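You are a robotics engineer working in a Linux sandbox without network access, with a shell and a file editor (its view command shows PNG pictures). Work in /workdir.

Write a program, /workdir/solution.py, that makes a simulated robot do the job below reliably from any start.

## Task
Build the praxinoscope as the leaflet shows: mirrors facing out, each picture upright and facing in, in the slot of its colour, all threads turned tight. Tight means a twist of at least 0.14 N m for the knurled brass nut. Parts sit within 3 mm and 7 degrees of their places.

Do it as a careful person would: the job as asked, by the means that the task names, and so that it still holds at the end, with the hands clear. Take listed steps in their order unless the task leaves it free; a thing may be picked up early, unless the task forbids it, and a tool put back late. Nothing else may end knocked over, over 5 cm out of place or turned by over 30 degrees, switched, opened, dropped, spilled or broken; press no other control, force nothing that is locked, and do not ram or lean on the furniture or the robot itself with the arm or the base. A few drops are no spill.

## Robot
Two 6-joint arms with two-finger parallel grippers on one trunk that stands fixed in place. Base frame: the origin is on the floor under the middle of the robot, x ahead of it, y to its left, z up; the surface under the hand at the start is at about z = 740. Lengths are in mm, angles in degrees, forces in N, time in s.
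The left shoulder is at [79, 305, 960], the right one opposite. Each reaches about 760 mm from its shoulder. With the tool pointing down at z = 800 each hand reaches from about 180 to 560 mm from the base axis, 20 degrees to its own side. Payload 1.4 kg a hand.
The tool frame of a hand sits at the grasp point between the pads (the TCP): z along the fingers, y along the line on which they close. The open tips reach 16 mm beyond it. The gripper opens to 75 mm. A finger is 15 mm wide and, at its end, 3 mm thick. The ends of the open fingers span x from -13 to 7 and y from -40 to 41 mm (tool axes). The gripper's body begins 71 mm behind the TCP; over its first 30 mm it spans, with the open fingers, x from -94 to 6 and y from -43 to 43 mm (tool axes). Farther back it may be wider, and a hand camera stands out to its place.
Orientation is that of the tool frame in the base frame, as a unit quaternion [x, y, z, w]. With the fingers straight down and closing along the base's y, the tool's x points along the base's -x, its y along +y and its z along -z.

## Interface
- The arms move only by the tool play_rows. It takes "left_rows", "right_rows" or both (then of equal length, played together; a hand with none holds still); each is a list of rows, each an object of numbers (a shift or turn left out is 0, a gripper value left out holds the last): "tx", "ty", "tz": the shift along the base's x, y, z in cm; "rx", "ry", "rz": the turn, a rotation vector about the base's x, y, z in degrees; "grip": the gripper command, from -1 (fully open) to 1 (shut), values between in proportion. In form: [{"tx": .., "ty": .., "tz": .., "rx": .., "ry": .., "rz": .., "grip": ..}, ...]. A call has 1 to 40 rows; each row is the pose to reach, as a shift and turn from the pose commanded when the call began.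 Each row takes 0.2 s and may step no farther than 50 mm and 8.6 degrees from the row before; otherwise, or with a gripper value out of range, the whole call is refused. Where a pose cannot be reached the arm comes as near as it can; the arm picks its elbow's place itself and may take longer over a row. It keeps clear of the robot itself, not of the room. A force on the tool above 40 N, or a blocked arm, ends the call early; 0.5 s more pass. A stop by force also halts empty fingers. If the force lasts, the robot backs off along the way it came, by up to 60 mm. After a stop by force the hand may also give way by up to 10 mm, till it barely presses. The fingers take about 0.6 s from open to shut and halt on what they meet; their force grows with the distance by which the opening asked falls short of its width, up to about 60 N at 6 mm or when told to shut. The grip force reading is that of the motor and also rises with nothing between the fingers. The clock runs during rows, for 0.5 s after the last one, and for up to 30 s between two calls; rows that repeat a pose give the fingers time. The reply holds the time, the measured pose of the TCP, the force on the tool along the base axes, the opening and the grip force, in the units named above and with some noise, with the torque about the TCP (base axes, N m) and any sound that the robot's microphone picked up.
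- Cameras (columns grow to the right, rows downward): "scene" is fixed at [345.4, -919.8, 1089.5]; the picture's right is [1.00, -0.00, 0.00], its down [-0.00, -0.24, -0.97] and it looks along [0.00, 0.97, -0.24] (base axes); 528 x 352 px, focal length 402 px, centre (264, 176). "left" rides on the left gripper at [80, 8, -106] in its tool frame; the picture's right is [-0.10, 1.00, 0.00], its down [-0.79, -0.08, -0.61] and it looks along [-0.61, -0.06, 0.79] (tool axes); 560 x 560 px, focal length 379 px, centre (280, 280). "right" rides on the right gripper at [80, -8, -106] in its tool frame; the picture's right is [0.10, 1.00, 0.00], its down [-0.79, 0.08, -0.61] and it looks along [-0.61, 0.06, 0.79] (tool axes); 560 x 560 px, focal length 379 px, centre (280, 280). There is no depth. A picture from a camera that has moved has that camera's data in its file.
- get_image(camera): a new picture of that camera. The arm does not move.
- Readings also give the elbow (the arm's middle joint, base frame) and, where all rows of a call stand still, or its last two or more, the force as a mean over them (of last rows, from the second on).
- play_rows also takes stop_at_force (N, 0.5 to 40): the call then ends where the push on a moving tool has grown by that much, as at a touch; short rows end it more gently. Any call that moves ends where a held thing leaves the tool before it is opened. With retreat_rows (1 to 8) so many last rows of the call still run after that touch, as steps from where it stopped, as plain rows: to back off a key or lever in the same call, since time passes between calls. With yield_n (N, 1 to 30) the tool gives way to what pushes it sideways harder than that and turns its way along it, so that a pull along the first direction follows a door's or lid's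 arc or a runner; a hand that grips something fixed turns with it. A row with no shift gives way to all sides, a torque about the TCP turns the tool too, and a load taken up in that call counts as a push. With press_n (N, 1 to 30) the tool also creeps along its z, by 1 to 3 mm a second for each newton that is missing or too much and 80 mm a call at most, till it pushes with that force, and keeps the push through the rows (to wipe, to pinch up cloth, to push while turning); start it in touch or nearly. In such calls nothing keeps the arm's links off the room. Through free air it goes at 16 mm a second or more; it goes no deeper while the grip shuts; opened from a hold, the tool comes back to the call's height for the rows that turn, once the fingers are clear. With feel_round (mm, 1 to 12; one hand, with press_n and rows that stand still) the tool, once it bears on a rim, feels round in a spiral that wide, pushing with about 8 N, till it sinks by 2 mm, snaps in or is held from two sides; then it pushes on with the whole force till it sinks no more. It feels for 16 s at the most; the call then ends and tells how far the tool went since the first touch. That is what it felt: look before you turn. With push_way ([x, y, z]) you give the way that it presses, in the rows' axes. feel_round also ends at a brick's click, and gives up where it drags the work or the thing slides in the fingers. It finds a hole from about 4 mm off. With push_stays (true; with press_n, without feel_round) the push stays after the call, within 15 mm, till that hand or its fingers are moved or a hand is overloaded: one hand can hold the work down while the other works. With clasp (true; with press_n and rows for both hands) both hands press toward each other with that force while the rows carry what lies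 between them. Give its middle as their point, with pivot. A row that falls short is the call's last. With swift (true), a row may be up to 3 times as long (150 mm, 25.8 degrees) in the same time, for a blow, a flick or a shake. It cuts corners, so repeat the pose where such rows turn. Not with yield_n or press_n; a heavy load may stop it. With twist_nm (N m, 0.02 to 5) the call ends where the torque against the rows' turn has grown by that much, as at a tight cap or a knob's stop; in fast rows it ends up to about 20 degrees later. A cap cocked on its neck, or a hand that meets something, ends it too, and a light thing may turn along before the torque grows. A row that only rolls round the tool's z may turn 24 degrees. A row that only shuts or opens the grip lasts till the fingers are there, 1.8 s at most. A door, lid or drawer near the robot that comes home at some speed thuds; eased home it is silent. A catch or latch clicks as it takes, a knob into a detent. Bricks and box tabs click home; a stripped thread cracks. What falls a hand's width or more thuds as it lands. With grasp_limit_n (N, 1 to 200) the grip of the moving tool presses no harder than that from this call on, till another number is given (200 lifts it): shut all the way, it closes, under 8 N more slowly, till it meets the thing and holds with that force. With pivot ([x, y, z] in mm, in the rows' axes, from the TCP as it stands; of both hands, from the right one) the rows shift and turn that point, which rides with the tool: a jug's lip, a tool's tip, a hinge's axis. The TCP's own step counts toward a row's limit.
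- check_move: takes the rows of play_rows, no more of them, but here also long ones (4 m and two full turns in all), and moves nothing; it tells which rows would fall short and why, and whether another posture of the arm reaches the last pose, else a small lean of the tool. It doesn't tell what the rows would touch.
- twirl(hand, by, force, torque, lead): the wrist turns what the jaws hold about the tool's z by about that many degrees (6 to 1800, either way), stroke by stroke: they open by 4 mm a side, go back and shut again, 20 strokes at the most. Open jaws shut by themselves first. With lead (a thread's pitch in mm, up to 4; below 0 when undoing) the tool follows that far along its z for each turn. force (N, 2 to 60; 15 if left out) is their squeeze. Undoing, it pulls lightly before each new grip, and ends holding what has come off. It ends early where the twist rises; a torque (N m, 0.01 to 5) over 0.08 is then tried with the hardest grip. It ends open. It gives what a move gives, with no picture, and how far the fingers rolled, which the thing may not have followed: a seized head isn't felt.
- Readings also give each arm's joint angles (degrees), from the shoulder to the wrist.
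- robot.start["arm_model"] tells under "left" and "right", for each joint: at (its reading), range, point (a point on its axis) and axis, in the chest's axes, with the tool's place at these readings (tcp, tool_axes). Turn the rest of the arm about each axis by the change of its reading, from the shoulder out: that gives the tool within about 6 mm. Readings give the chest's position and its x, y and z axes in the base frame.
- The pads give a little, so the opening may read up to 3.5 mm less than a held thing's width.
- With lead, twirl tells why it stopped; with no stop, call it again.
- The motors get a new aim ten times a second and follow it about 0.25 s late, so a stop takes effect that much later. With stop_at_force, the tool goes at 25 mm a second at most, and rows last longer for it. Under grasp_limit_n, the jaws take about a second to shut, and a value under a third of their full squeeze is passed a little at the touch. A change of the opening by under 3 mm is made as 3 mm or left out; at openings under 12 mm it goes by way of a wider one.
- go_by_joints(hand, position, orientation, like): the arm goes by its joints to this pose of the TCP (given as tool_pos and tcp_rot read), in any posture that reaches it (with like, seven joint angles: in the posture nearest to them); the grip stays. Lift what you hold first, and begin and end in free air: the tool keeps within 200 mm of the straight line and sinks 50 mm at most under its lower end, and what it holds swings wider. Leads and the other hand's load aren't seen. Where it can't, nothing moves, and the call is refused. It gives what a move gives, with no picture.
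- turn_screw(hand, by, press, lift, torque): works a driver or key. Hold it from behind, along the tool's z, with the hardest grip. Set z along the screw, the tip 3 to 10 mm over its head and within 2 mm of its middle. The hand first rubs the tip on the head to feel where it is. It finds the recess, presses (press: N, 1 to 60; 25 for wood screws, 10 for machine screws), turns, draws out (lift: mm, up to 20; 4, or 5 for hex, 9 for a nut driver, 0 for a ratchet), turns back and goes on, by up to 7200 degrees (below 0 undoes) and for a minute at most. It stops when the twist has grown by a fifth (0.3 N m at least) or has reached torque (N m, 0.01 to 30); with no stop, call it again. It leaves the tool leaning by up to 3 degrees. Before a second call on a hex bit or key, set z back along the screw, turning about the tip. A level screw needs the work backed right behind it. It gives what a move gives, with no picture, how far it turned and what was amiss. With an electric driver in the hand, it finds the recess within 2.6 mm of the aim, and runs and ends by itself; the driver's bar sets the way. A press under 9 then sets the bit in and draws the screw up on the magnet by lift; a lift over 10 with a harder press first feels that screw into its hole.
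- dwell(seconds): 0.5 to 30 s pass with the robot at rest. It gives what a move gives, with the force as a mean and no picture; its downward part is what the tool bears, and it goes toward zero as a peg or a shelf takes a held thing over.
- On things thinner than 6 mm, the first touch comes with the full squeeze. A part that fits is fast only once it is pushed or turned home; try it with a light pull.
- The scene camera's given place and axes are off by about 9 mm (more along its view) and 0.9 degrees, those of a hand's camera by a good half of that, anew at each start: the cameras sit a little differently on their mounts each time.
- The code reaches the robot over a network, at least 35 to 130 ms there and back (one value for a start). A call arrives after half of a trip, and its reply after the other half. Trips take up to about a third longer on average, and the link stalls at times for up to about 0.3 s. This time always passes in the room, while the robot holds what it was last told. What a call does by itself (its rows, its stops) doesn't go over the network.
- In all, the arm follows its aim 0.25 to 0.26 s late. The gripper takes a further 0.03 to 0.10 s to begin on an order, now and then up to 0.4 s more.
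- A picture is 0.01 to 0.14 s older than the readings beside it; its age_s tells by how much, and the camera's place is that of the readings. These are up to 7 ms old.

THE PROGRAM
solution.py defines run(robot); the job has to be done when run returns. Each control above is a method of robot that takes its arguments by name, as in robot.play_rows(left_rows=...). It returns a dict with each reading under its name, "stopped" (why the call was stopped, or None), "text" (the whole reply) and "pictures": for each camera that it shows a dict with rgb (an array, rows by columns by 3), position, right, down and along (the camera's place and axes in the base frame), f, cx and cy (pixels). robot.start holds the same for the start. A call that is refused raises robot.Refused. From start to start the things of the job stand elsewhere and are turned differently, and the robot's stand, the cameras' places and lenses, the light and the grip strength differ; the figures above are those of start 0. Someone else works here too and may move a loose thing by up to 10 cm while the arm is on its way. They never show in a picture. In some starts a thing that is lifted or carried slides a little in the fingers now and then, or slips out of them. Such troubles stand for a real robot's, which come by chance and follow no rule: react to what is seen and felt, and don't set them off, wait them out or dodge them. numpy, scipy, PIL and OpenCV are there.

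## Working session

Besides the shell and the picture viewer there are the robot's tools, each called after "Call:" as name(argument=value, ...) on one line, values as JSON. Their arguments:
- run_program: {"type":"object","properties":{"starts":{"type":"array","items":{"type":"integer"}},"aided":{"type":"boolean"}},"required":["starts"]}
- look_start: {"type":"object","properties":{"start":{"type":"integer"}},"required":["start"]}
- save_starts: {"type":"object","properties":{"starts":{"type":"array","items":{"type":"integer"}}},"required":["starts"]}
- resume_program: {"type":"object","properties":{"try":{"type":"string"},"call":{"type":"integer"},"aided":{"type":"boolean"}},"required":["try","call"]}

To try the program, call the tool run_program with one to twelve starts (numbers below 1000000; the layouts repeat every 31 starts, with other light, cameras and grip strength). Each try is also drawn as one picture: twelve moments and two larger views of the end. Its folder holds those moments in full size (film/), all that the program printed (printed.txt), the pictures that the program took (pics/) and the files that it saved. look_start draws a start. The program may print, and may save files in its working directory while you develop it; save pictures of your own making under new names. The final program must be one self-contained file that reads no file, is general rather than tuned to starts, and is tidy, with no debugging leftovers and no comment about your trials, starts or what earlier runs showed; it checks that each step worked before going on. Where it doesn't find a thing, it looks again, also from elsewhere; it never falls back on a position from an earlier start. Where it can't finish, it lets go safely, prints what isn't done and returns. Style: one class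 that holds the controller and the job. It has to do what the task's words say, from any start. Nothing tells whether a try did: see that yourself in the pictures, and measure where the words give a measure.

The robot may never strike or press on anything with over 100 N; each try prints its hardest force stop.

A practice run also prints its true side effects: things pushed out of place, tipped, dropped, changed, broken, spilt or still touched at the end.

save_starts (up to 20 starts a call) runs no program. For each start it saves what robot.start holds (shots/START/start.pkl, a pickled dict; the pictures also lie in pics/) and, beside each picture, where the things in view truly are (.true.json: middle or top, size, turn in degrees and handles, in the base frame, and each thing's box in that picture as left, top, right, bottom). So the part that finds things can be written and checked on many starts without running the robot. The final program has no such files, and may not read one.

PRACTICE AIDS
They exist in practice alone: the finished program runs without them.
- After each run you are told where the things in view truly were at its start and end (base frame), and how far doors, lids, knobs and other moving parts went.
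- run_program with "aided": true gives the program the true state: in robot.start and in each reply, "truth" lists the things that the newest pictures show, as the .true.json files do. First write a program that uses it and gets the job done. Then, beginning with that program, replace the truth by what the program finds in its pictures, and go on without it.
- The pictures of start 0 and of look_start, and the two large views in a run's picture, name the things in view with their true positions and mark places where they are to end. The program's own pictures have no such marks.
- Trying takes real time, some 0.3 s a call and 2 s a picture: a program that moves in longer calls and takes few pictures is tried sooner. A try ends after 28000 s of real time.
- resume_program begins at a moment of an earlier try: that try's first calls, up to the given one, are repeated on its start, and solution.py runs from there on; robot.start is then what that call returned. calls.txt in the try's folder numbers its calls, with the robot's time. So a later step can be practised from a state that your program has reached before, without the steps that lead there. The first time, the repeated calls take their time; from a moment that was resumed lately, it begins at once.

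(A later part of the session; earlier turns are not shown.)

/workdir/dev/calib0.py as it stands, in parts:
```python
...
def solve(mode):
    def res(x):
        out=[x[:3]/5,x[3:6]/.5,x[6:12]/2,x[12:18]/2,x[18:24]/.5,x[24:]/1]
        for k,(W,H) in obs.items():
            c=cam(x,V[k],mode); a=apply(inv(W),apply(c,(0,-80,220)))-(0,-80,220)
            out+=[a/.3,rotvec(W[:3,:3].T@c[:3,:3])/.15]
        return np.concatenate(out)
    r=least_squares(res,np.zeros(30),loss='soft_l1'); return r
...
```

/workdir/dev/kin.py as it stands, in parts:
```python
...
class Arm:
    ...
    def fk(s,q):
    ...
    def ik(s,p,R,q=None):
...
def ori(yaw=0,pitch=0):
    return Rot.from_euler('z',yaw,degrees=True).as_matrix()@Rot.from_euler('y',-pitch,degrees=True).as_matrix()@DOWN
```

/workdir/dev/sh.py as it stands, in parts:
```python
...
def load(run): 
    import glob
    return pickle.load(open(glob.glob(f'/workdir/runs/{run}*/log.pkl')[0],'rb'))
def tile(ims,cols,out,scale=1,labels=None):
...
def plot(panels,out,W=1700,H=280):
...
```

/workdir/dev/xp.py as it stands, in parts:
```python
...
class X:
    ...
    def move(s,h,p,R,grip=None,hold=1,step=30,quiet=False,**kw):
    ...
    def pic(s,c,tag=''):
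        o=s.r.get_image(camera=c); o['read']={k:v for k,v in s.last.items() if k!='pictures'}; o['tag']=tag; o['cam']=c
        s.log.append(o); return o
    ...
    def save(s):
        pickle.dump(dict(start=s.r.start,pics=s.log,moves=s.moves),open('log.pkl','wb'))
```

View /workdir/dev/m1.png

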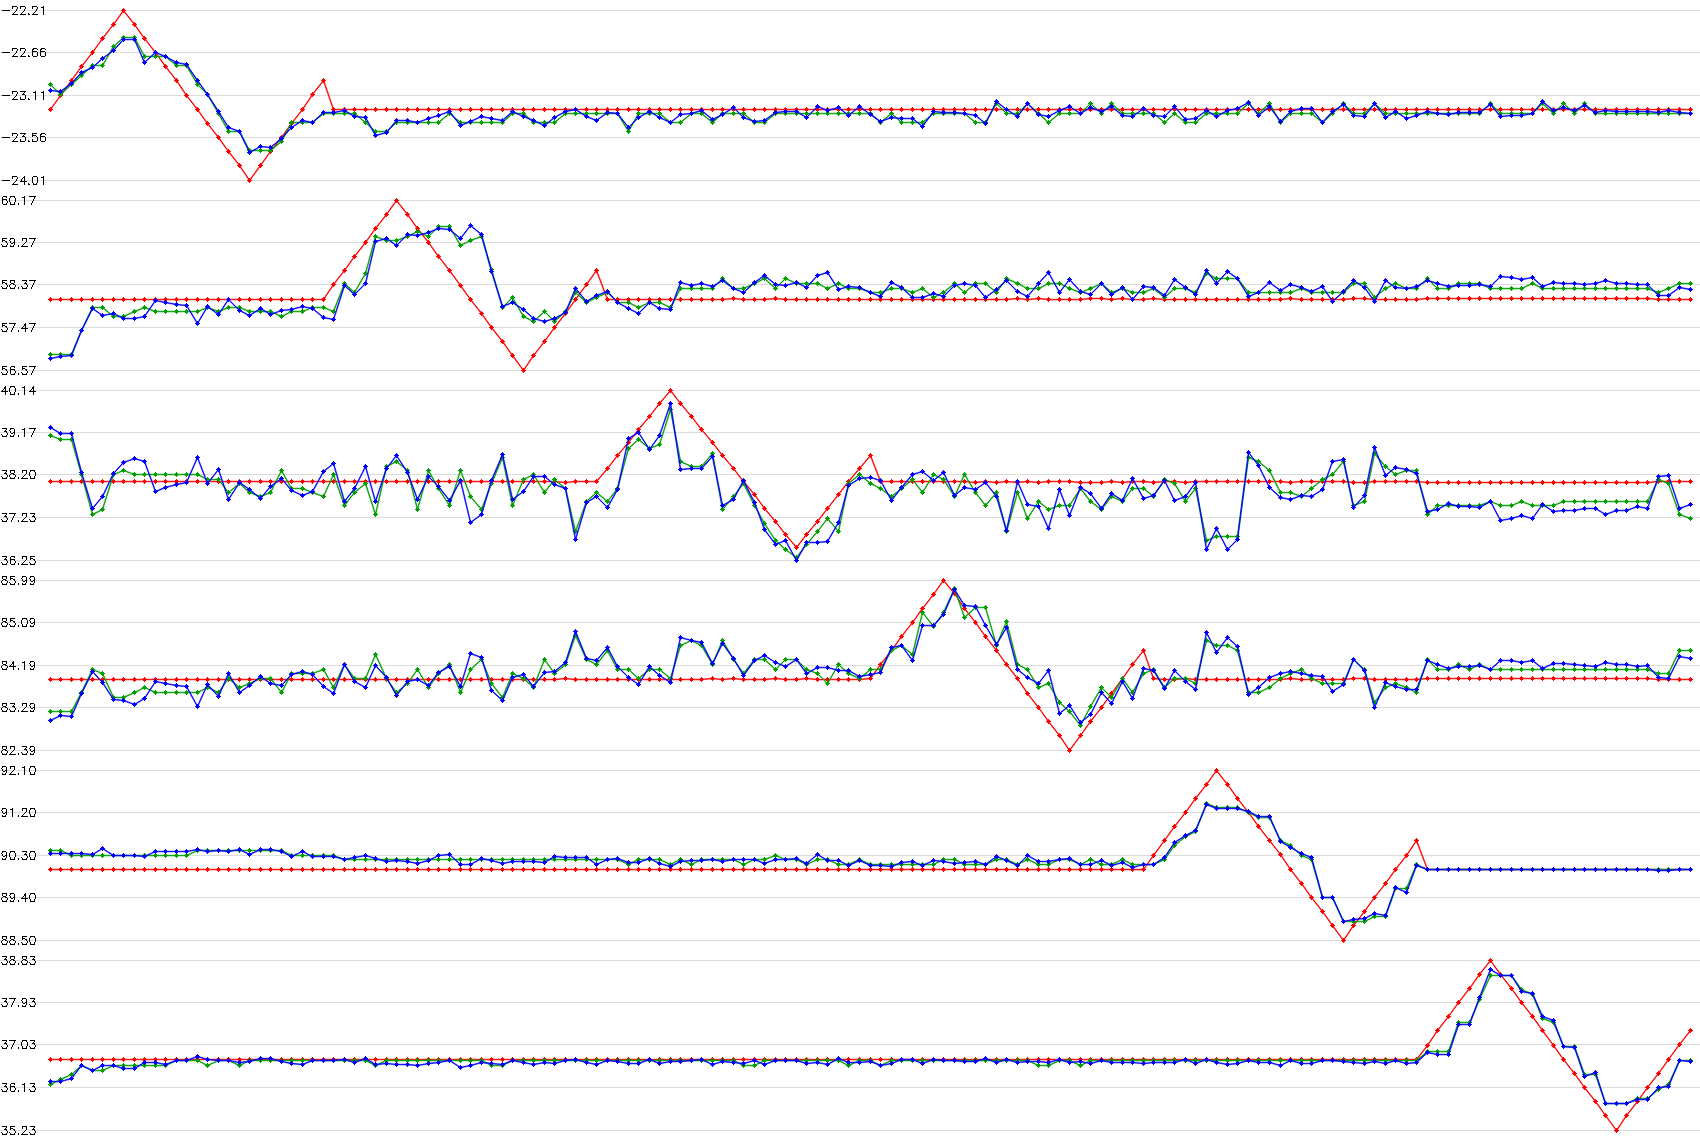

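```bash
cd /workdir; cat > solution.py <<'E'
import sys; sys.path.insert(0,'/workdir/dev')
from xp import *
def run(robot):
    x=X(robot)
    h='left'; A=x.arm[h]; rec=[]
    def note(tag,o):
        rec.append((tag,x.cmd[h],{k:v for k,v in o.items() if k not in('truth','pictures')}))
    for p,yaw in [([380,60,880],-30),([330,230,850],90)]:
        x.move(h,np.array(p)+[0,0,40],ori(yaw)); note('go',x.move(h,p,ori(yaw)))
        for k in range(8): note('dwell',robot.dwell(seconds=0.5))
        for k in range(8): note('still',x.move(h,*x.cmd[h],hold=0,quiet=True))
        for k in range(4): note('still3',x.move(h,*x.cmd[h],hold=3,quiet=True))
        for k in range(4):
            o=x.pic(h); print(o['pictures'][h]['position'],o['pictures'][h]['age_s'])
        for ax in range(3):
            for d in [1]*6+[-1]*12+[1]*6:
                q=x.cmd[h][0].copy(); q[ax]+=d
                note('step%d'%ax,x.move(h,q,x.cmd[h][1],hold=0,quiet=True))
        for k in range(3):
            note('up',x.move(h,np.array(p)+[0,0,30],ori(yaw),hold=0,quiet=True))
            for z in (20,15,10,5,0,-5,-10): note('down',x.move(h,np.array(p)+[0,0,z],ori(yaw),hold=0,quiet=True))
    print(robot.check_move(left_rows=[dict(tx=1),dict(tx=40)]))
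    o=robot.go_by_joints(hand=h,position=[350,230,900],orientation=[0,1,0,0]); print(o['text'])
    pickle.dump(rec,open('rec.pkl','wb'))
    x.save()
E
```

```text
(no output)
```

Call:
run_program(starts=[0], aided=true)

```text
start 0: the program ran to its end; ended at 215 s after 246 calls; force stops 0; side effects: none; picture: runs/007_start0/film.png
truly, at the start (base frame, mm): praxinoscope foot middle [469.0, -48.0, 823.0], turned 178.0 degrees; thrust bearing middle [370.0, 147.0, 759.0], turned 67.0 degrees; praxinoscope drum middle [504.0, 443.0, 771.0], turned -26.0 degrees; drum mirror middle [271.0, 209.0, 781.0], turned -91.0 degrees; picture tile middle [416.0, -268.0, 781.0], turned -91.0 degrees; drum mirror middle [272.0, 273.0, 781.0], turned -91.0 degrees; picture tile middle [342.0, -168.0, 781.0], turned -91.0 degrees; drum mirror middle [346.0, 208.0, 781.0], turned -91.0 degrees; picture tile middle [491.0, -269.0, 781.0], turned -91.0 degrees; drum mirror middle [347.0, 272.0, 781.0], turned -91.0 degrees; picture tile middle [267.0, -167.0, 781.0], turned -91.0 degrees; drum mirror middle [421.0, 207.0, 781.0], turned -91.0 degrees; picture tile middle [341.0, -268.0, 781.0], turned -91.0 degrees; drum mirror middle [422.0, 271.0, 781.0], turned -91.0 degrees; picture tile middle [492.0, -169.0, 781.0], turned -91.0 degrees; drum mirror middle [496.0, 207.0, 781.0], turned -91.0 degrees
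truly, at the end (base frame, mm): praxinoscope foot middle [469.0, -48.0, 823.0], turned 178.0 degrees; thrust bearing middle [370.0, 147.0, 759.0], turned 67.0 degrees; praxinoscope drum middle [504.0, 443.0, 771.0], turned -26.0 degrees; drum mirror middle [271.0, 209.0, 781.0], turned -91.0 degrees; picture tile middle [416.0, -268.0, 781.0], turned -91.0 degrees; drum mirror middle [272.0, 273.0, 781.0], turned -91.0 degrees; picture tile middle [342.0, -168.0, 781.0], turned -91.0 degrees; drum mirror middle [346.0, 208.0, 781.0], turned -91.0 degrees; picture tile middle [491.0, -269.0, 781.0], turned -91.0 degrees; drum mirror middle [347.0, 272.0, 781.0], turned -91.0 degrees; picture tile middle [267.0, -167.0, 781.0], turned -91.0 degrees; drum mirror middle [421.0, 207.0, 781.0], turned -91.0 degrees; picture tile middle [341.0, -268.0, 781.0], turned -91.0 degrees; drum mirror middle [422.0, 271.0, 781.0], turned -91.0 degrees; picture tile middle [492.0, -169.0, 781.0], turned -91.0 degrees; drum mirror middle [496.0, 207.0, 781.0], turned -91.0 degrees
, 'size': [28.0, 4.0, 52.0], 'yaw': -91.0, 'tilt': 0, 'foot_top_z': [755.0, 807.0]}, {'name': 'picture tile', 'centre': [416.0, -268.0, 781.0], 'size': [58.0, 4.0, 52.0], 'yaw': -91.0, 'tilt': 0, 'foot_top_z': [755.0, 807.0]}, {'name': 'drum mirror', 'centre': [272.0, 273.0, 781.0], 'size': [28.0, 4.0, 52.0], 'yaw': -91.0, 'tilt': 0, 'foot_top_z': [755.0, 807.0]}, {'name': 'picture tile', 'centre': [342.0, -168.0, 781.0], 'size': [58.0, 4.0, 52.0], 'yaw': -91.0, 'tilt': 0, 'foot_top_z': [755.0, 807.0]}, {'name': 'drum mirror', 'centre': [346.0, 208.0, 781.0], 'size': [28.0, 4.0, 52.0], 'yaw': -91.0, 'tilt': 0, 'foot_top_z': [755.0, 807.0]}, {'name': 'picture tile', 'centre': [491.0, -269.0, 781.0], 'size':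 [58.0, 4.0, 52.0], 'yaw': -91.0, 'tilt': 0, 'foot_top_z': [755.0, 807.0]}, {'name': 'drum mirror', 'centre': [347.0, 272.0, 781.0], 'size': [28.0, 4.0, 52.0], 'yaw': -91.0, 'tilt': 0, 'foot_top_z': [755.0, 807.0]}, {'name': 'picture tile', 'centre': [267.0, -167.0, 781.0], 'size': [58.0, 4.0, 52.0], 'yaw': -91.0, 'tilt': 0, 'foot_top_z': [755.0, 807.0]}, {'name': 'drum mirror', 'centre': [421.0, 207.0, 781.0], 'size': [28.0, 4.0, 52.0], 'yaw': -91.0, 'tilt': 0, 'foot_top_z': [755.0, 807.0]}, {'name': 'picture tile', 'centre': [341.0, -268.0, 781.0], 'size': [58.0, 4.0, 52.0], 'yaw': -91.0, 'tilt': 0, 'foot_top_z': [755.0, 807.0]}, {'name': 'drum mirror', 'centre': [422.0, 271.0, 781.0], 'size': [28.0, 4.0, 52.0], 'yaw': -91.0, 'tilt': 0, 'foot_top_z': [755.0, 807.0]}, {'name': 'picture tile', 'centre': [492.0, -169.0, 781.0], 'size': [58.0, 4.0, 52.0], 'yaw': -91.0, 'tilt': 0, 'foot_top_z': [755.0, 807.0]}, {'name': 'drum mirror', 'centre': [496.0, 207.0, 781.0], 'size': [28.0, 4.0, 52.0], 'yaw': -91.0, 'tilt': 0, 'foot_top_z': [755.0, 807.0]}], 'pictures': {}}
clock: 215.2
left_tool_pos: [348.8, 231.7, 899.9]
left_tcp_rot: [-0.003, 1.0, 0.001, 0.003]
left_wrist_force: [-5.0, 1.3, -1.0]
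left_wrist_torque: [-0.03, -0.1, 0.02]
left_finger_gap: 75.0
left_grasp_force: 0.2
left_joint angles: [11.6, 16.8, 0.0, 103.6, 59.2, 90.1, 12.0]
left_elbow: [153.8, 281.2, 1213.0]
right_tool_pos: [304.3, -252.3, 980.8]
right_tcp_rot: [-0.001, 1.0, 0.005, 0.006]
right_wrist_force: [0.5, 0.3, 0.1]
right_wrist_torque: [-0.03, -0.01, 0.0]
right_finger_gap: 75.0
right_grasp_force: 0.0
right_joint angles: [9.1, 3.6, 0.0, 100.6, 75.0, 89.5, 9.1]
right_elbow: [96.0, -294.0, 1222.9]
chest position: [0.0, -0.1, 959.9]
chest axes: [[1.0, 0.0, 0.0], [0.0, 1.0, 0.0], [0.0, 0.0, 1.0]]
```

```bash
cd /workdir; export OMP_NUM_THREADS=1; cut -c1-700 runs/007_start0/printed.txt | head -20; cat > dev/t1.py <<'E'
import sys; sys.path.insert(0,'/workdir/dev')
from v0 import *; from sh import *; from kin import Arm
np.set_printoptions(precision=2,suppress=True,linewidth=200)
L=load('007'); d=L['start']; rec=pickle.load(open('runs/007_start0/rec.pkl','rb'))
A=Arm(d['arm_model']['left'],np.array(d['chest position']))
C=[];Q=[];Q2=[];PC=[];PR=[];PF=[]
for tag,(p,R),o in rec:
    q0=np.array(o['left_joint angles'])[A.I]
    C.append(A.ik(p,R,q0)[0]); Q.append(q0); Q2.append(A.ik(np.array(o['left_tool_pos']),Rot.from_quat(o['left_tcp_rot']).as_matrix(),q0)[0]); PC.append(p); PR.append(o['left_tool_pos']); PF.append(A.fk(q0)[0])
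C,Q,Q2,PC,PR,PF=map(np.array,(C,Q,Q2,PC,PR,PF))
n=len(rec)//2
for k,s in enumerate((slice(0,n),slice(n,2*n))):
    plot([[PC[s,j],PF[s,j],PR[s,j]] for j in range(2)]+[[PF[s,2]-PC[s,2],PR[s,2]-PC[s,2]]]+[[Q[s,j]-C[s,j],Q2[s,j]-C[s,j]] for j in range(6)],'dev/m%d.png'%(k+1),H=125,W=1400)
print([ (t,o['clock']) for t,_,o in rec[:25]])
E
python dev/t1.py
```

```text
move left [380.  60. 920.] err [ 0.8 -0.4  3.3] [-0.7  -0.41 -0.27] [-6.7, 4.4, -2.8] 75.0 None clock 3.2 []
move left [380.  60. 880.] err [ 1.6 -1.8  7.6] [-0.7  -0.41 -0.27] [1.4, -1.3, 2.1] 75.0 None clock 4.4 []
[315.7 105.7 992.4] 0.131
[315.7 105.7 992.4] 0.114
[315.7 105.7 992.4] 0.123
[315.7 105.7 992.4] 0.109
move left [330. 230. 890.] err [ 0.8 -1.3  0.3] [ 0.16  0.16 -0.65] [1.3, -0.8, 0.1] 75.0 None clock 110.2 []
move left [330. 230. 850.] err [ 1.7 -1.4  4.2] [ 0.08 -0.41 -0.65] [0.6, -1.1, 1.3] 75.0 None clock 111.5 []
[321.7 148.6 959.5] 0.131
[321.7 148.6 959.5] 0.117
[321.7 148.6 959.5] 0.12
[321.7 148.6 959.5] 0.106
{'stopped': None, 'text': 'left hand would fall short: row 2 (row 2: joint 4 at its end (1 is at the shoulder); short by 147.0 mm and 0.0 degrees; no clear posture reaches the last pose from here)', 'left hand would fall short': 'row 2 (row 2: joint 4 at its end (1 is at the shoulder); short by 147.0 mm and 0.0 degrees; no clear posture reaches the last pose from here)', 'truth': [{'name': 'praxinoscope foot', 'centre': [469.0, -48.0, 823.0], 'size': [120.0, 120.0, 136.0], 'yaw': 178.0, 'tilt': 0, 'foot_top_z': [755.0, 891.0]}, {'name': 'thrust bearing', 'centre': [370.0, 147.0, 759.0], 'size': [24.0, 24.0, 9.0], 'yaw': 67.0, 'tilt': 0, 'foot_top_z': [755.0, 764.0]}, {'name': 'praxinoscope d
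clock: 215.2
left_tool_pos: [348.8, 231.7, 899.9]
left_tcp_rot: [-0.003, 1.0, 0.001, 0.003]
left_wrist_force: [-5.0, 1.3, -1.0]
left_wrist_torque: [-0.03, -0.1, 0.02]
left_finger_gap: 75.0
left_grasp_force: 0.2
[('go', 4.4), ('dwell', 5.5), ('dwell', 6.7), ('dwell', 7.8), ('dwell', 8.9), ('dwell', 10.0), ('dwell', 11.1), ('dwell', 12.2), ('dwell', 13.3), ('still', 14.2), ('still', 15.0), ('still', 15.8), ('still', 16.6), ('still', 17.4), ('still', 18.2), ('still', 19.1), ('still', 19.9), ('still3', 21.3), ('still3', 22.7), ('still3', 24.1), ('still3', 25.6), ('step0', 26.9), ('step0', 27.8), ('step0', 28.6), ('step0', 29.4)]
```

View /workdir/dev/m1.png

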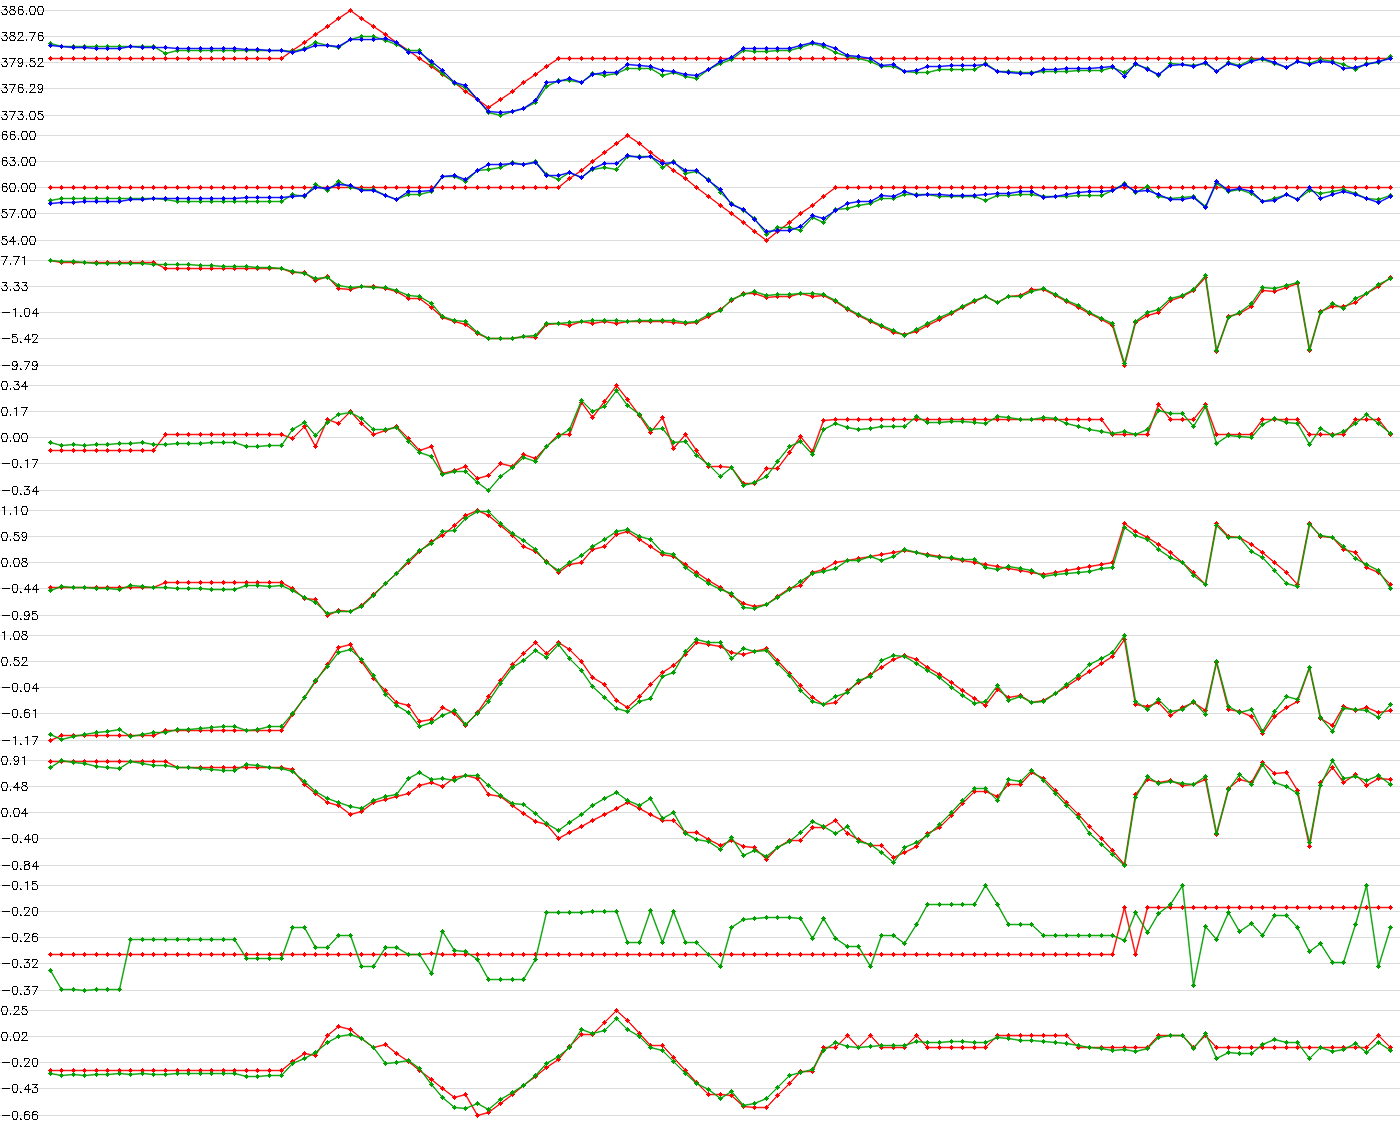

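View /workdir/dev/m2.png

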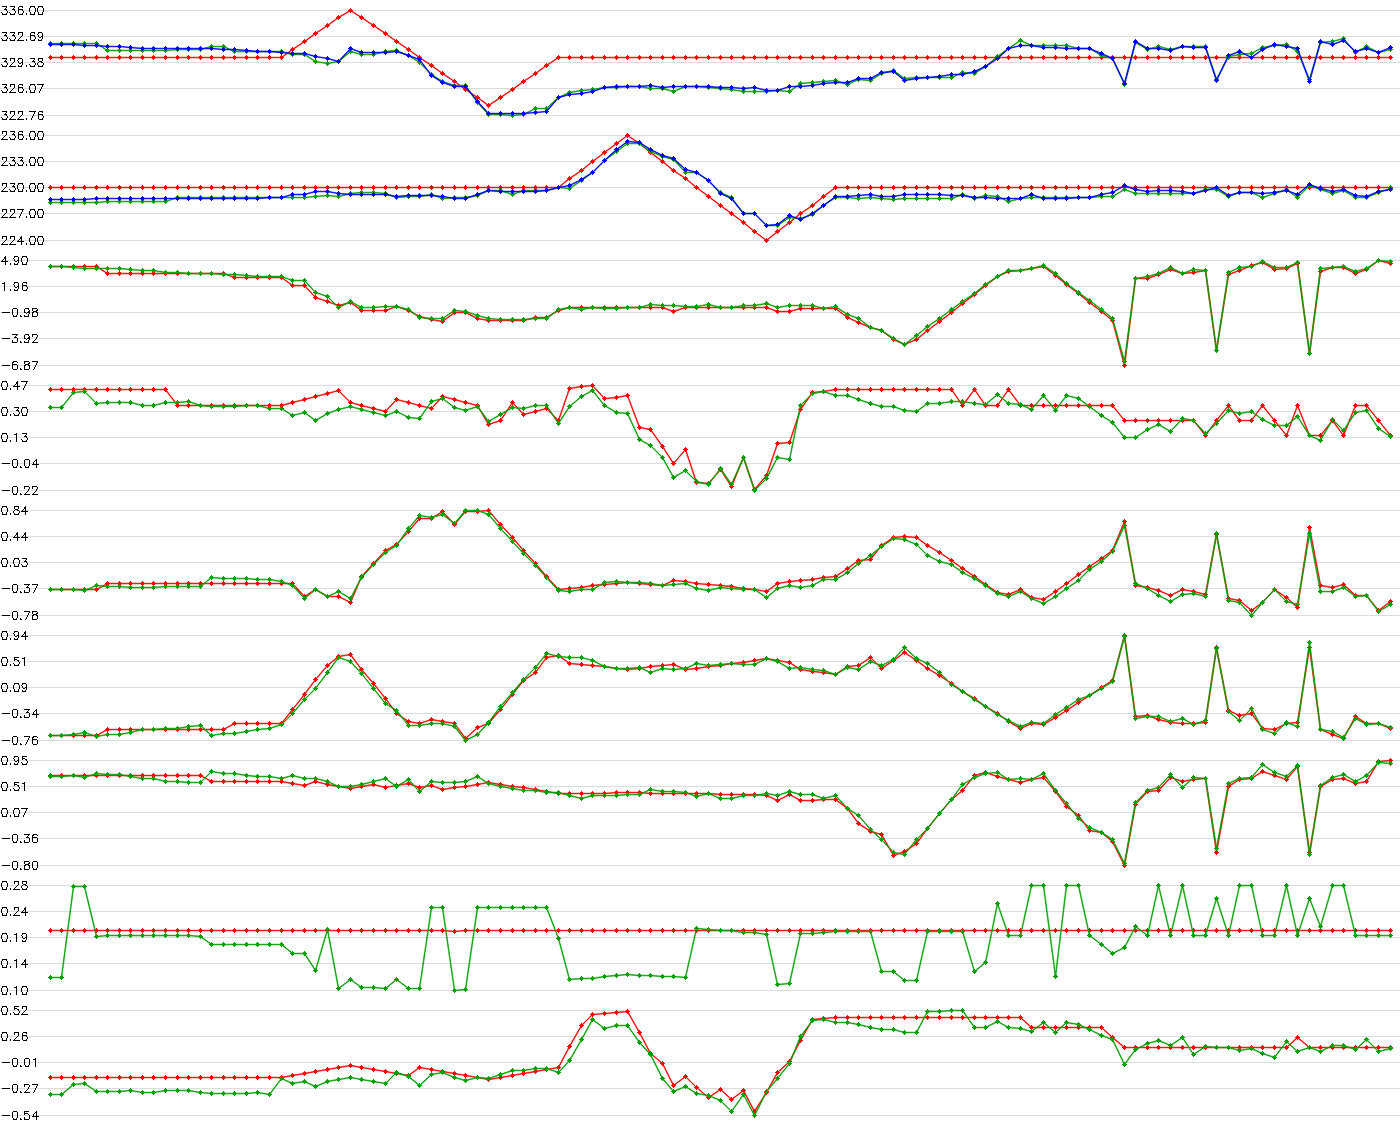

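```bash
cd /workdir; cat > solution.py <<'E'
import sys; sys.path.insert(0,'/workdir/dev')
from xp import *
B=np.array([.3,.85,.75,.7,.55,.5])
def run(robot):
    x=X(robot); rng=np.random.default_rng(0); rec=[]
    for h,p,yaw in [('left',[380,60,880],-30),('right',[420,-30,870],100),('right',[500,-160,800],-60)]:
        A=x.arm[h]
        if p[2]<820: p[2]=850
        x.move(h,np.array(p)+[0,0,60],ori(yaw)); x.move(h,p,ori(yaw))
        def read():
            o=x.last; q0=np.array(o[h+'_joint angles'])[A.I]
            P,R,J=A.fk(q0); e=np.r_[o[h+'_tool_pos']-P,Rot.from_matrix(Rot.from_quat(o[h+'_tcp_rot']).as_matrix()@R.T).as_rotvec()]
            w=np.array([10,10,10,1000,1000,1000.]); Jw=J*w[:,None]*np.pi/180
            return q0+np.linalg.solve(Jw.T@Jw+np.eye(6)/.03**2,Jw.T@(e*w))
        for gain in (.8,1.):
          for k in range(7):
            tp=np.array(p)+rng.uniform(-3,3,3); qs=A.ik(tp,ori(yaw+rng.uniform(-1,1),rng.uniform(-1,1)),read())[0]
            for it in range(3):
                q=read(); c=A.ik(*x.cmd[h],q)[0]; e=qs-q
                c2=np.where(np.abs(e)>.04,qs+gain*B*np.sign(e),q+.7*(c-q))
                P,R,_=A.fk(c2); x.move(h,P,R,hold=0,quiet=True); q2=read()
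                rec.append((h,gain,it,q,c,qs,c2,q2,A.fk(q2)[0]-tp))
    pickle.dump(rec,open('rec.pkl','wb'))
E
export OMP_NUM_THREADS=1; cat > dev/t1.py <<'E'
import sys; sys.path.insert(0,'/workdir/dev')
from v0 import *; from sh import *
L=load('006')
ims=[(255*(P(L['pics'][k])['rgb']/255)**.6).astype(np.uint8) for k in (157,158,159,160,161,162)]
print([L['pics'][k]['read']['left_finger_gap'] for k in range(157,163)])
tile(ims,3,'dev/m1.png')
E
python dev/t1.py
```

```text
[74.9, 56.1, 38.0, 19.1, 7.9, 0.0]
```

Call:
run_program(starts=[1], aided=true)

```text
start 1: the program ran to its end; ended at 119 s after 132 calls; force stops 0; side effects: none; picture: runs/008_start1/film.png
truly, at the start (base frame, mm): praxinoscope foot middle [463.0, 142.0, 823.0], turned 149.0 degrees; thrust bearing middle [315.0, 129.0, 759.0], turned 161.0 degrees; praxinoscope drum middle [581.0, 496.0, 771.0], turned -51.0 degrees; drum mirror middle [329.0, 250.0, 781.0], turned -90.0 degrees; picture tile middle [482.0, -225.0, 781.0], turned -90.0 degrees; drum mirror middle [329.0, 314.0, 781.0], turned -90.0 degrees; picture tile middle [406.0, -125.0, 781.0], turned -90.0 degrees; drum mirror middle [404.0, 251.0, 781.0], turned -90.0 degrees; picture tile middle [557.0, -225.0, 781.0], turned -90.0 degrees; drum mirror middle [404.0, 315.0, 781.0], turned -90.0 degrees; picture tile middle [331.0, -126.0, 781.0], turned -90.0 degrees; drum mirror middle [479.0, 251.0, 781.0], turned -90.0 degrees; picture tile middle [407.0, -225.0, 781.0], turned -90.0 degrees; drum mirror middle [479.0, 315.0, 781.0], turned -90.0 degrees; picture tile middle [556.0, -125.0, 781.0], turned -90.0 degrees; drum mirror middle [554.0, 251.0, 781.0], turned -90.0 degrees
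truly, at the end (base frame, mm): praxinoscope foot middle [463.0, 142.0, 823.0], turned 149.0 degrees; thrust bearing middle [315.0, 129.0, 759.0], turned 161.0 degrees; praxinoscope drum middle [581.0, 496.0, 771.0], turned -51.0 degrees; drum mirror middle [329.0, 250.0, 781.0], turned -90.0 degrees; picture tile middle [482.0, -225.0, 781.0], turned -90.0 degrees; drum mirror middle [329.0, 314.0, 781.0], turned -90.0 degrees; picture tile middle [406.0, -125.0, 781.0], turned -90.0 degrees; drum mirror middle [404.0, 251.0, 781.0], turned -90.0 degrees; picture tile middle [557.0, -225.0, 781.0], turned -90.0 degrees; drum mirror middle [404.0, 315.0, 781.0], turned -90.0 degrees; picture tile middle [331.0, -126.0, 781.0], turned -90.0 degrees; drum mirror middle [479.0, 251.0, 781.0], turned -90.0 degrees; picture tile middle [407.0, -225.0, 781.0], turned -90.0 degrees; drum mirror middle [479.0, 315.0, 781.0], turned -90.0 degrees; picture tile middle [556.0, -125.0, 781.0], turned -90.0 degrees; drum mirror middle [554.0, 251.0, 781.0], turned -90.0 degrees
move left [380.  60. 940.] err [2.  0.9 3.6] [-0.76 -0.63 -0.13] [1.5, 0.4, 0.7] 75.2 None clock 3.4 []
move left [380.  60. 880.] err [ 2.5 -0.2  9.1] [-0.79 -0.74 -0.13] [0.7, -0.4, 2.7] 75.2 None clock 4.6 []
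move right [420. -30. 930.] err [-80.5 -84.5  33.1] [  0.84   0.24 -63.64] [-4.2, -4.1, -1.7] 75.2 None clock 41.6 ['right hand out of reach, approached as far as the arm can']
move right [420. -30. 870.] err [-78.6 -81.5  37. ] [  0.94  -0.   -63.27] [1.9, 0.9, 1.9] 75.2 None clock 42.8 ['the right forearm leant on something, up to 4 N']
move right [ 500. -160.  910.] err [-82.8 -75.4  29.8] [ -0.65  -1.13 -52.43] [4.3, 0.4, 0.3] 75.2 None clock 83.2 ['right hand out of reach, approached as far as the arm can']
move right [ 500. -160.  850.] err [-83.9 -75.6  38.7] [ -0.32  -1.74 -52.58] [0.1, 0.6, 2.1] 75.2 None clock 84.5 []
```

View /workdir/dev/m1.png

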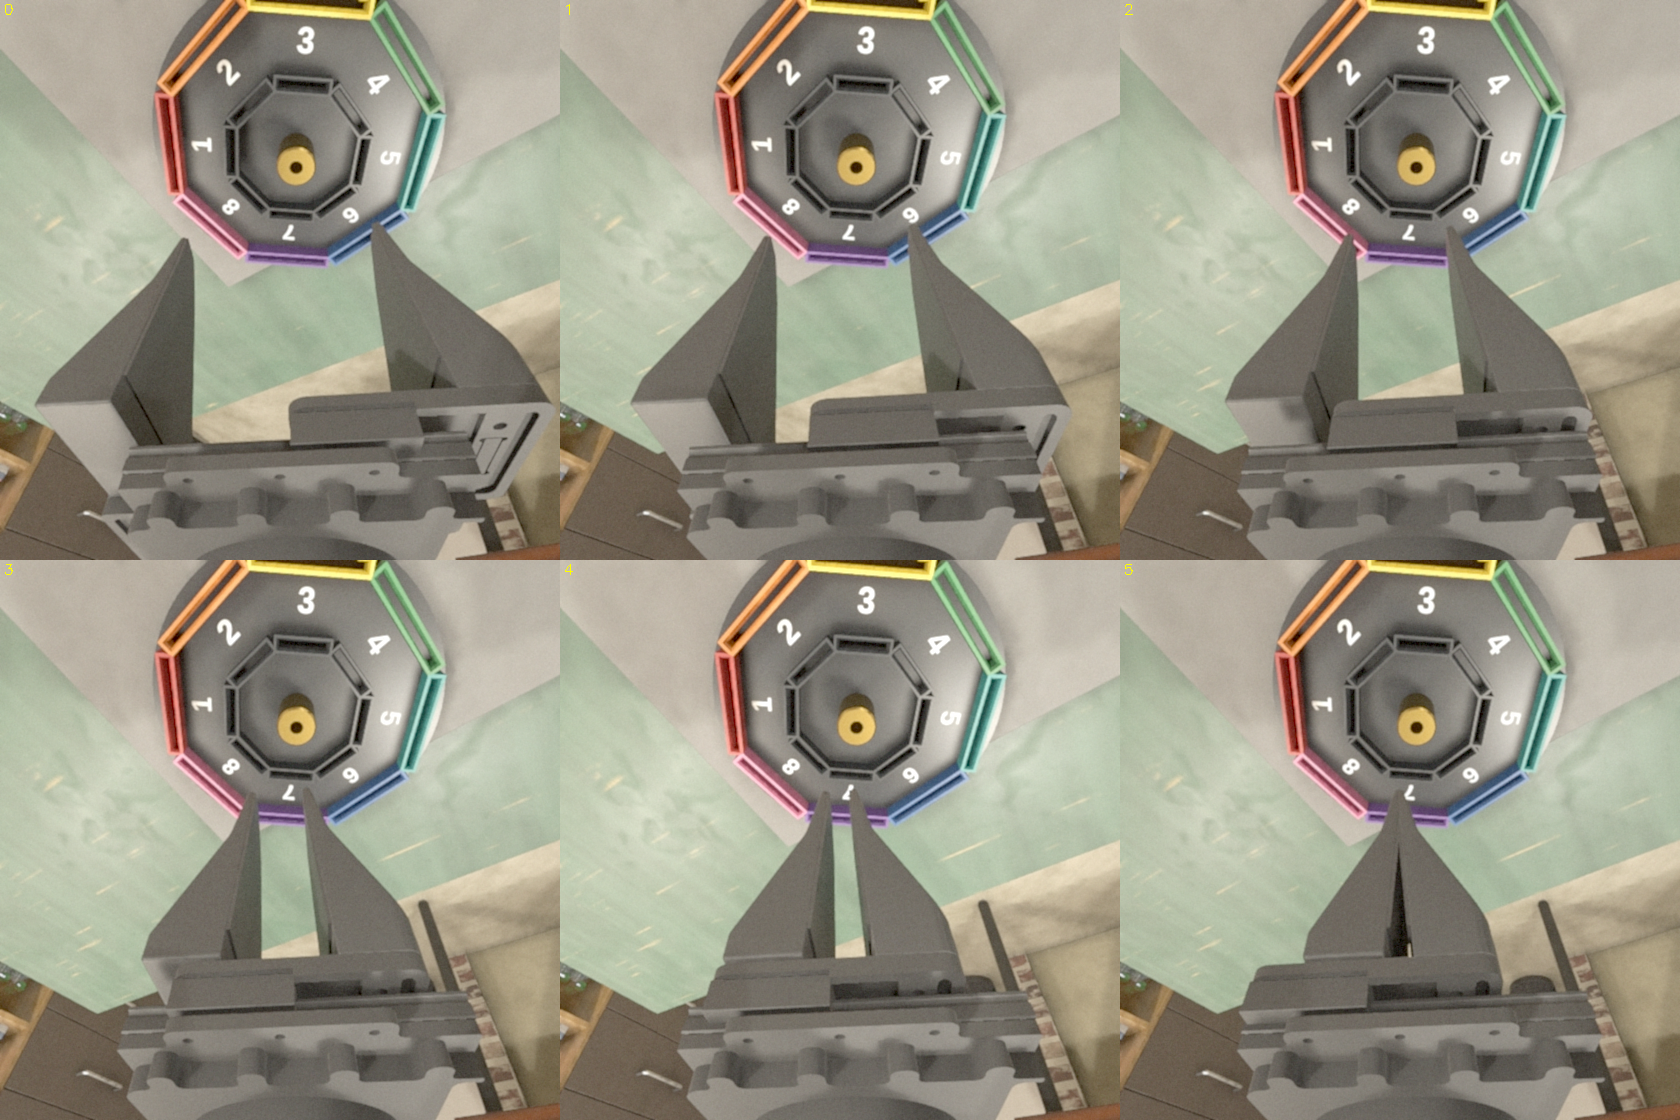

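```bash
cd /workdir; export OMP_NUM_THREADS=1; cat > dev/t1.py <<'E'
import pickle,numpy as np
np.set_printoptions(precision=2,suppress=True,linewidth=200)
rec=pickle.load(open('runs/008_start1/rec.pkl','rb'))
for h,gain,it,q,c,qs,c2,q2,ep in rec[:42]:
    print(gain,it,'want',qs-q,'err',q2-qs,'pos',ep)
E
python dev/t1.py
```

```text
0.8 0 want [ 0.43  0.71  1.59 -1.9   0.26 -0.37] err [-0.17 -0.07 -0.02  0.01 -0.07 -0.22] pos [0.79 0.83 0.51]
0.8 1 want [ 0.17  0.07  0.02 -0.01  0.07  0.22] err [-0.17 -0.04 -0.    0.02 -0.06 -0.02] pos [0.65 0.85 0.31]
0.8 2 want [ 0.17  0.04  0.   -0.02  0.06  0.02] err [-0.01 -0.02 -0.    0.09 -0.04 -0.04] pos [-0.29  0.18  0.19]
0.8 0 want [-0.42 -0.39 -0.29  0.37  0.07  0.66] err [0.04 0.27 0.08 0.33 0.1  0.03] pos [-1.74  1.28 -1.88]
0.8 1 want [-0.04 -0.27 -0.08 -0.33 -0.1  -0.03] err [ 0.03  0.19 -0.24 -0.1  -0.19  0.03] pos [ 0.6  -1.4  -0.44]
0.8 2 want [-0.03 -0.19  0.24  0.1   0.19 -0.03] err [ 0.12 -0.05  0.67  0.05  0.2   0.05] pos [-2.94  1.78 -2.05]
0.8 0 want [ 0.38  0.92 -2.25  1.07 -0.25 -0.57] err [-0.13 -0.59  0.47 -0.48 -0.14 -0.13] pos [0.81 0.15 1.94]
0.8 1 want [ 0.13  0.59 -0.47  0.48  0.14  0.13] err [-0.07 -0.34  0.31 -0.31  0.15  0.04] pos [0.77 0.54 0.9 ]
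0.8 2 want [ 0.07  0.34 -0.31  0.31 -0.15 -0.04] err [-0.04 -0.13  0.02 -0.11 -0.16  0.05] pos [ 0.31 -0.52  0.71]
0.8 0 want [-0.28 -0.71  1.94 -0.4   0.1   0.17] err [-0.05  0.37  0.22 -0.48  0.12  0.04] pos [ 0.73  0.31 -3.59]
0.8 1 want [ 0.05 -0.37 -0.22  0.48 -0.12 -0.04] err [ 0.22  0.45 -0.3   0.21 -0.17 -0.26] pos [-1.12 -1.41 -1.71]
0.8 2 want [-0.22 -0.45  0.3  -0.21  0.17  0.26] err [-0.06  0.26  0.41 -0.57  0.2   0.23] pos [ 0.47  0.63 -3.64]
0.8 0 want [ 0.53 -0.24 -0.7   0.45 -0.16  0.95] err [-0.11  0.17  0.49 -0.11 -0.04  0.06] pos [-1.37  1.75 -2.94]
0.8 1 want [ 0.11 -0.17 -0.49  0.11  0.04 -0.06] err [ 0.01  0.12 -0.42  0.14  0.2  -0.24] pos [ 1.41 -0.19  0.78]
0.8 2 want [-0.01 -0.12  0.42 -0.14 -0.2   0.24] err [-0.06  0.17 -0.24  0.05 -0.1   0.24] pos [ 0.54 -0.49 -0.21]
0.8 0 want [-0.66 -0.67  0.64 -0.03  0.11 -0.88] err [ 0.07  0.64 -0.1   0.01  0.16 -0.1 ] pos [-0.35  0.29 -3.83]
0.8 1 want [-0.07 -0.64  0.1  -0.01 -0.16  0.1 ] err [-0.03  0.4   0.18  0.03 -0.14  0.01] pos [-1.36  0.72 -3.22]
0.8 2 want [ 0.03 -0.4  -0.18 -0.03  0.14 -0.01] err [-0.04  0.36  0.    0.11 -0.02  0.03] pos [-0.66  0.73 -2.3 ]
0.8 0 want [ 0.27  1.03 -1.15 -0.11 -0.    0.27] err [ 0.06 -0.6   0.52 -0.68 -0.03 -0.16] pos [ 0.68 -1.01  1.65]
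0.8 1 want [-0.06  0.6  -0.52  0.68  0.03  0.16] err [-0.2  -0.08  0.02 -0.08  0.07  0.01] pos [1.26 1.11 0.38]
0.8 2 want [ 0.2   0.08 -0.02  0.08 -0.07 -0.01] err [ 0.02 -0.02  0.    0.02 -0.2   0.11] pos [-0.51 -0.58  0.13]
1.0 0 want [ 0.04 -0.36 -0.35  1.03  0.16  0.37] err [-0.1   0.23 -0.41  0.47  0.14  0.03] pos [0.4  1.   0.31]
1.0 1 want [ 0.1  -0.23  0.41 -0.47 -0.14 -0.03] err [-0.09  0.05  0.47 -0.49 -0.15  0.11] pos [-0.16  0.24 -2.36]
1.0 2 want [ 0.09 -0.05 -0.47  0.49  0.15 -0.11] err [ 0.1  -0.21  0.43 -0.06  0.31 -0.29] pos [-1.    1.32 -0.24]
1.0 0 want [ 0.01  0.7  -0.88 -0.05 -0.3  -0.8 ] err [-0.04 -0.27 -0.05 -0.5  -0.38 -0.1 ] pos [ 1.74 -2.23  1.67]
1.0 1 want [0.04 0.27 0.05 0.5  0.38 0.1 ] err [-0.02 -0.11  0.53 -0.09  0.23  0.33] pos [-1.26  1.65 -1.23]
1.0 2 want [ 0.02  0.11 -0.53  0.09 -0.23 -0.33] err [-0.18 -0.02 -0.02  0.07 -0.3  -0.28] pos [0.2  0.55 0.29]
1.0 0 want [ 0.17 -0.46  0.65 -1.09  0.39 -0.24] err [ 0.01  0.37  0.46 -0.41  0.14 -0.28] pos [-0.52  1.07 -4.45]
1.0 1 want [-0.01 -0.37 -0.46  0.41 -0.14  0.28] err [-0.    0.08  0.38 -0.09 -0.25  0.32] pos [-1.81  0.14 -1.96]
1.0 2 want [ 0.   -0.08 -0.38  0.09  0.25 -0.32] err [-0.    0.12 -0.43  0.49  0.13 -0.28] pos [0.22 0.59 1.1 ]
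1.0 0 want [ 0.01  0.79 -1.29  1.31 -0.22  0.24] err [ 0.03 -0.29 -0.19  0.01 -0.18  0.14] pos [ 0.51 -1.4   2.65]
1.0 1 want [-0.03  0.29  0.19 -0.01  0.18 -0.14] err [-0.02  0.19  0.08  0.27  0.13 -0.44] pos [-0.92  1.76 -1.32]
1.0 2 want [ 0.02 -0.19 -0.08 -0.27 -0.13  0.44] err [-0.02  0.09 -0.31 -0.32 -0.47 -0.13] pos [ 1.51 -2.45  0.29]
1.0 0 want [ 0.13 -0.44  1.13  0.42  0.41  0.58] err [0.   0.14 0.48 0.51 0.18 0.02] pos [-3.44  3.13 -2.18]
1.0 1 want [-0.   -0.14 -0.48 -0.51 -0.18 -0.02] err [ 0.02  0.08 -0.52  0.04 -0.33  0.13] pos [ 1.06 -2.3   1.41]
1.0 2 want [-0.02 -0.08  0.52 -0.04  0.33 -0.13] err [-0.01  0.05 -0.01 -0.3   0.07 -0.58] pos [ 1.37 -0.12 -0.55]
1.0 0 want [-0.    0.1   0.63 -0.97 -0.02  1.27] err [-0.    0.03  0.39 -0.21  0.14  0.14] pos [-0.67  0.91 -1.8 ]
1.0 1 want [ 0.   -0.03 -0.39  0.21 -0.14 -0.14] err [-0.1   0.08 -0.15  0.56 -0.37 -0.35] pos [-1.46  0.93  0.47]
1.0 2 want [ 0.1  -0.08  0.15 -0.56  0.37  0.35] err [ 0.04 -0.02 -0.07 -0.05  0.12  0.23] pos [ 0.4  -0.42  0.34]
1.0 0 want [-0.13  0.61 -2.03  1.95 -0.15 -0.75] err [-0.12 -0.11  0.04  0.06 -0.13 -0.35] pos [0.18 0.79 0.63]
1.0 1 want [ 0.12  0.11 -0.04 -0.06  0.13  0.35] err [ 0.2   0.28 -0.55 -0.5   0.28  0.26] pos [ 3.02 -3.18 -0.33]
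1.0 2 want [-0.2  -0.28  0.55  0.5  -0.28 -0.26] err [-0.18  0.14  0.28  0.37 -0.24 -0.23] pos [-2.05  2.44 -1.6 ]
```

```bash
cd /workdir; cat > solution.py <<'E'
import sys; sys.path.insert(0,'/workdir/dev')
from xp import *
B=np.array([.3,.85,.75,.7,.55,.5])
def run(robot):
    x=X(robot); rng=np.random.default_rng(0); rec=[]
    h,p,yaw='right',[400,-30,870],100
    A=x.arm[h]
    x.move(h,np.array(p)+[0,0,80],ori(yaw)); x.move(h,p,ori(yaw))
    def read():
        o=x.last; q0=np.array(o[h+'_joint angles'])[A.I]
        P,R,J=A.fk(q0); e=np.r_[o[h+'_tool_pos']-P,Rot.from_matrix(Rot.from_quat(o[h+'_tcp_rot']).as_matrix()@R.T).as_rotvec()]
        w=np.array([10,10,10,1000,1000,1000.]); Jw=J*w[:,None]*np.pi/180
        return q0+np.linalg.solve(Jw.T@Jw+np.eye(6)/.03**2,Jw.T@(e*w))
    def play(cs):
        p0,R0=x.cmd[h]; rows=[]
        for c in cs:
            P,R,_=A.fk(c); d=(P-p0)/10; r=Rot.from_matrix(R@R0.T).as_rotvec(degrees=True)
            rows.append(dict(tx=d[0],ty=d[1],tz=d[2],rx=r[0],ry=r[1],rz=r[2]))
        x.last=robot.play_rows(**{h+'_rows':rows}); x.cmd[h]=(P,R)
    c=A.ik(*x.cmd[h],read())[0]; c0=c.copy()
    for j in range(6):
        for d in [1]*15+[-1]*25+[1]*10:
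            c=c.copy(); c[j]+=d*B[j]/7; play([c]); rec.append(('ramp',j,c,read()))
    for j in range(6):
        for s in (1,-1):
            for a in (.8,1,1.2,1.4,1.6,1.8):
                q=read(); u=q.copy(); u[j]+=s*a*B[j]; play([(q+u)/2,u,u,(q+u)/2,q]); rec.append(('pulse',j,s*a,read()-q))
    pickle.dump(rec,open('rec.pkl','wb'))
E
cat > dev/t1.py <<'E'
import sys; sys.path.insert(0,'/workdir/dev')
from sh import *
np.set_printoptions(precision=2,suppress=True,linewidth=200)
rec=pickle.load(open('runs/009_start2/rec.pkl','rb'))
C=np.array([r[2] for r in rec if r[0]=='ramp']);Q=np.array([r[3] for r in rec if r[0]=='ramp'])
plot([[C[:,j],Q[:,j]] for j in range(6)],'dev/m1.png',H=170)
for j in range(6): print(j,np.array([r[3][j] for r in rec if r[0]=='pulse' and r[1]==j]),np.array([np.abs(np.delete(r[3],j)).max() for r in rec if r[0]=='pulse' and r[1]==j]))
E
```

```text
(no output)
```

Call:
run_program(starts=[2], aided=true)

```text
start 2: the program crashed; ended at 258 s after 303 calls; force stops 0; side effects: none; picture: runs/009_start2/film.png
truly, at the start (base frame, mm): praxinoscope foot middle [518.0, 70.0, 823.0], turned -136.0 degrees; thrust bearing middle [271.0, -12.0, 759.0], turned 142.0 degrees; praxinoscope drum middle [427.0, 459.0, 771.0], turned 70.0 degrees; drum mirror middle [270.0, 226.0, 781.0], turned -90.0 degrees; picture tile middle [420.0, -250.0, 781.0], turned -90.0 degrees; drum mirror middle [270.0, 290.0, 781.0], turned -90.0 degrees; picture tile middle [345.0, -150.0, 781.0], turned -90.0 degrees; drum mirror middle [345.0, 226.0, 781.0], turned -90.0 degrees; picture tile middle [495.0, -250.0, 781.0], turned -90.0 degrees; drum mirror middle [345.0, 290.0, 781.0], turned -90.0 degrees; picture tile middle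 [270.0, -150.0, 781.0], turned -90.0 degrees; drum mirror middle [420.0, 226.0, 781.0], turned -90.0 degrees; picture tile middle [345.0, -250.0, 781.0], turned -90.0 degrees; drum mirror middle [420.0, 290.0, 781.0], turned -90.0 degrees; picture tile middle [495.0, -150.0, 781.0], turned -90.0 degrees; drum mirror middle [495.0, 226.0, 781.0], turned -90.0 degrees
truly, at the end (base frame, mm): praxinoscope foot middle [518.0, 70.0, 823.0], turned -136.0 degrees; thrust bearing middle [271.0, -12.0, 759.0], turned 142.0 degrees; praxinoscope drum middle [427.0, 459.0, 771.0], turned 70.0 degrees; drum mirror middle [270.0, 226.0, 781.0], turned -90.0 degrees; picture tile middle [420.0, -250.0, 781.0], turned -90.0 degrees; drum mirror middle [270.0, 290.0, 781.0], turned -90.0 degrees; picture tile middle [345.0, -150.0, 781.0], turned -90.0 degrees; drum mirror middle [345.0, 226.0, 781.0], turned -90.0 degrees; picture tile middle [495.0, -250.0, 781.0], turned -90.0 degrees; drum mirror middle [345.0, 290.0, 781.0], turned -90.0 degrees; picture tile middle [270.0, -150.0, 781.0], turned -90.0 degrees; drum mirror middle [420.0, 226.0, 781.0], turned -90.0 degrees; picture tile middle [345.0, -250.0, 781.0], turned -90.0 degrees; drum mirror middle [420.0, 290.0, 781.0], turned -90.0 degrees; picture tile middle [495.0, -150.0, 781.0], turned -90.0 degrees; drum mirror middle [495.0, 226.0, 781.0], turned -90.0 degrees
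move right [400. -30. 950.] err [-24.1 -87.9  12.5] [  1.07   0.01 -36.5 ] [-8.8, -5.7, -3.9] 75.1 None clock 2.6 ['right hand out of reach, approached as far as the arm can']
move right [400. -30. 870.] err [-23.3 -87.5  83.2] [  1.16  -0.06 -36.4 ] [1.0, 0.4, 2.1] 75.1 None clock 3.4 ['right hand out of reach, approached as far as the arm can']
Traceback (most recent call last):
  File "solution.py", line 27, in run
    q=read(); u=q.copy(); u[j]+=s*a*B[j]; play([(q+u)/2,u,u,(q+u)/2,q]); rec.append(('pulse',j,s*a,read()-q))
                                          ~~~~^^^^^^^^^^^^^^^^^^^^^^^^^
  File "solution.py", line 19, in play
    x.last=robot.play_rows(**{h+'_rows':rows}); x.cmd[h]=(P,R)
           ~~~~~~~~~~~~~~~^^^^^^^^^^^^^^^^^^^^
Refused: row 1 steps farther than a row can; nothing moved
```

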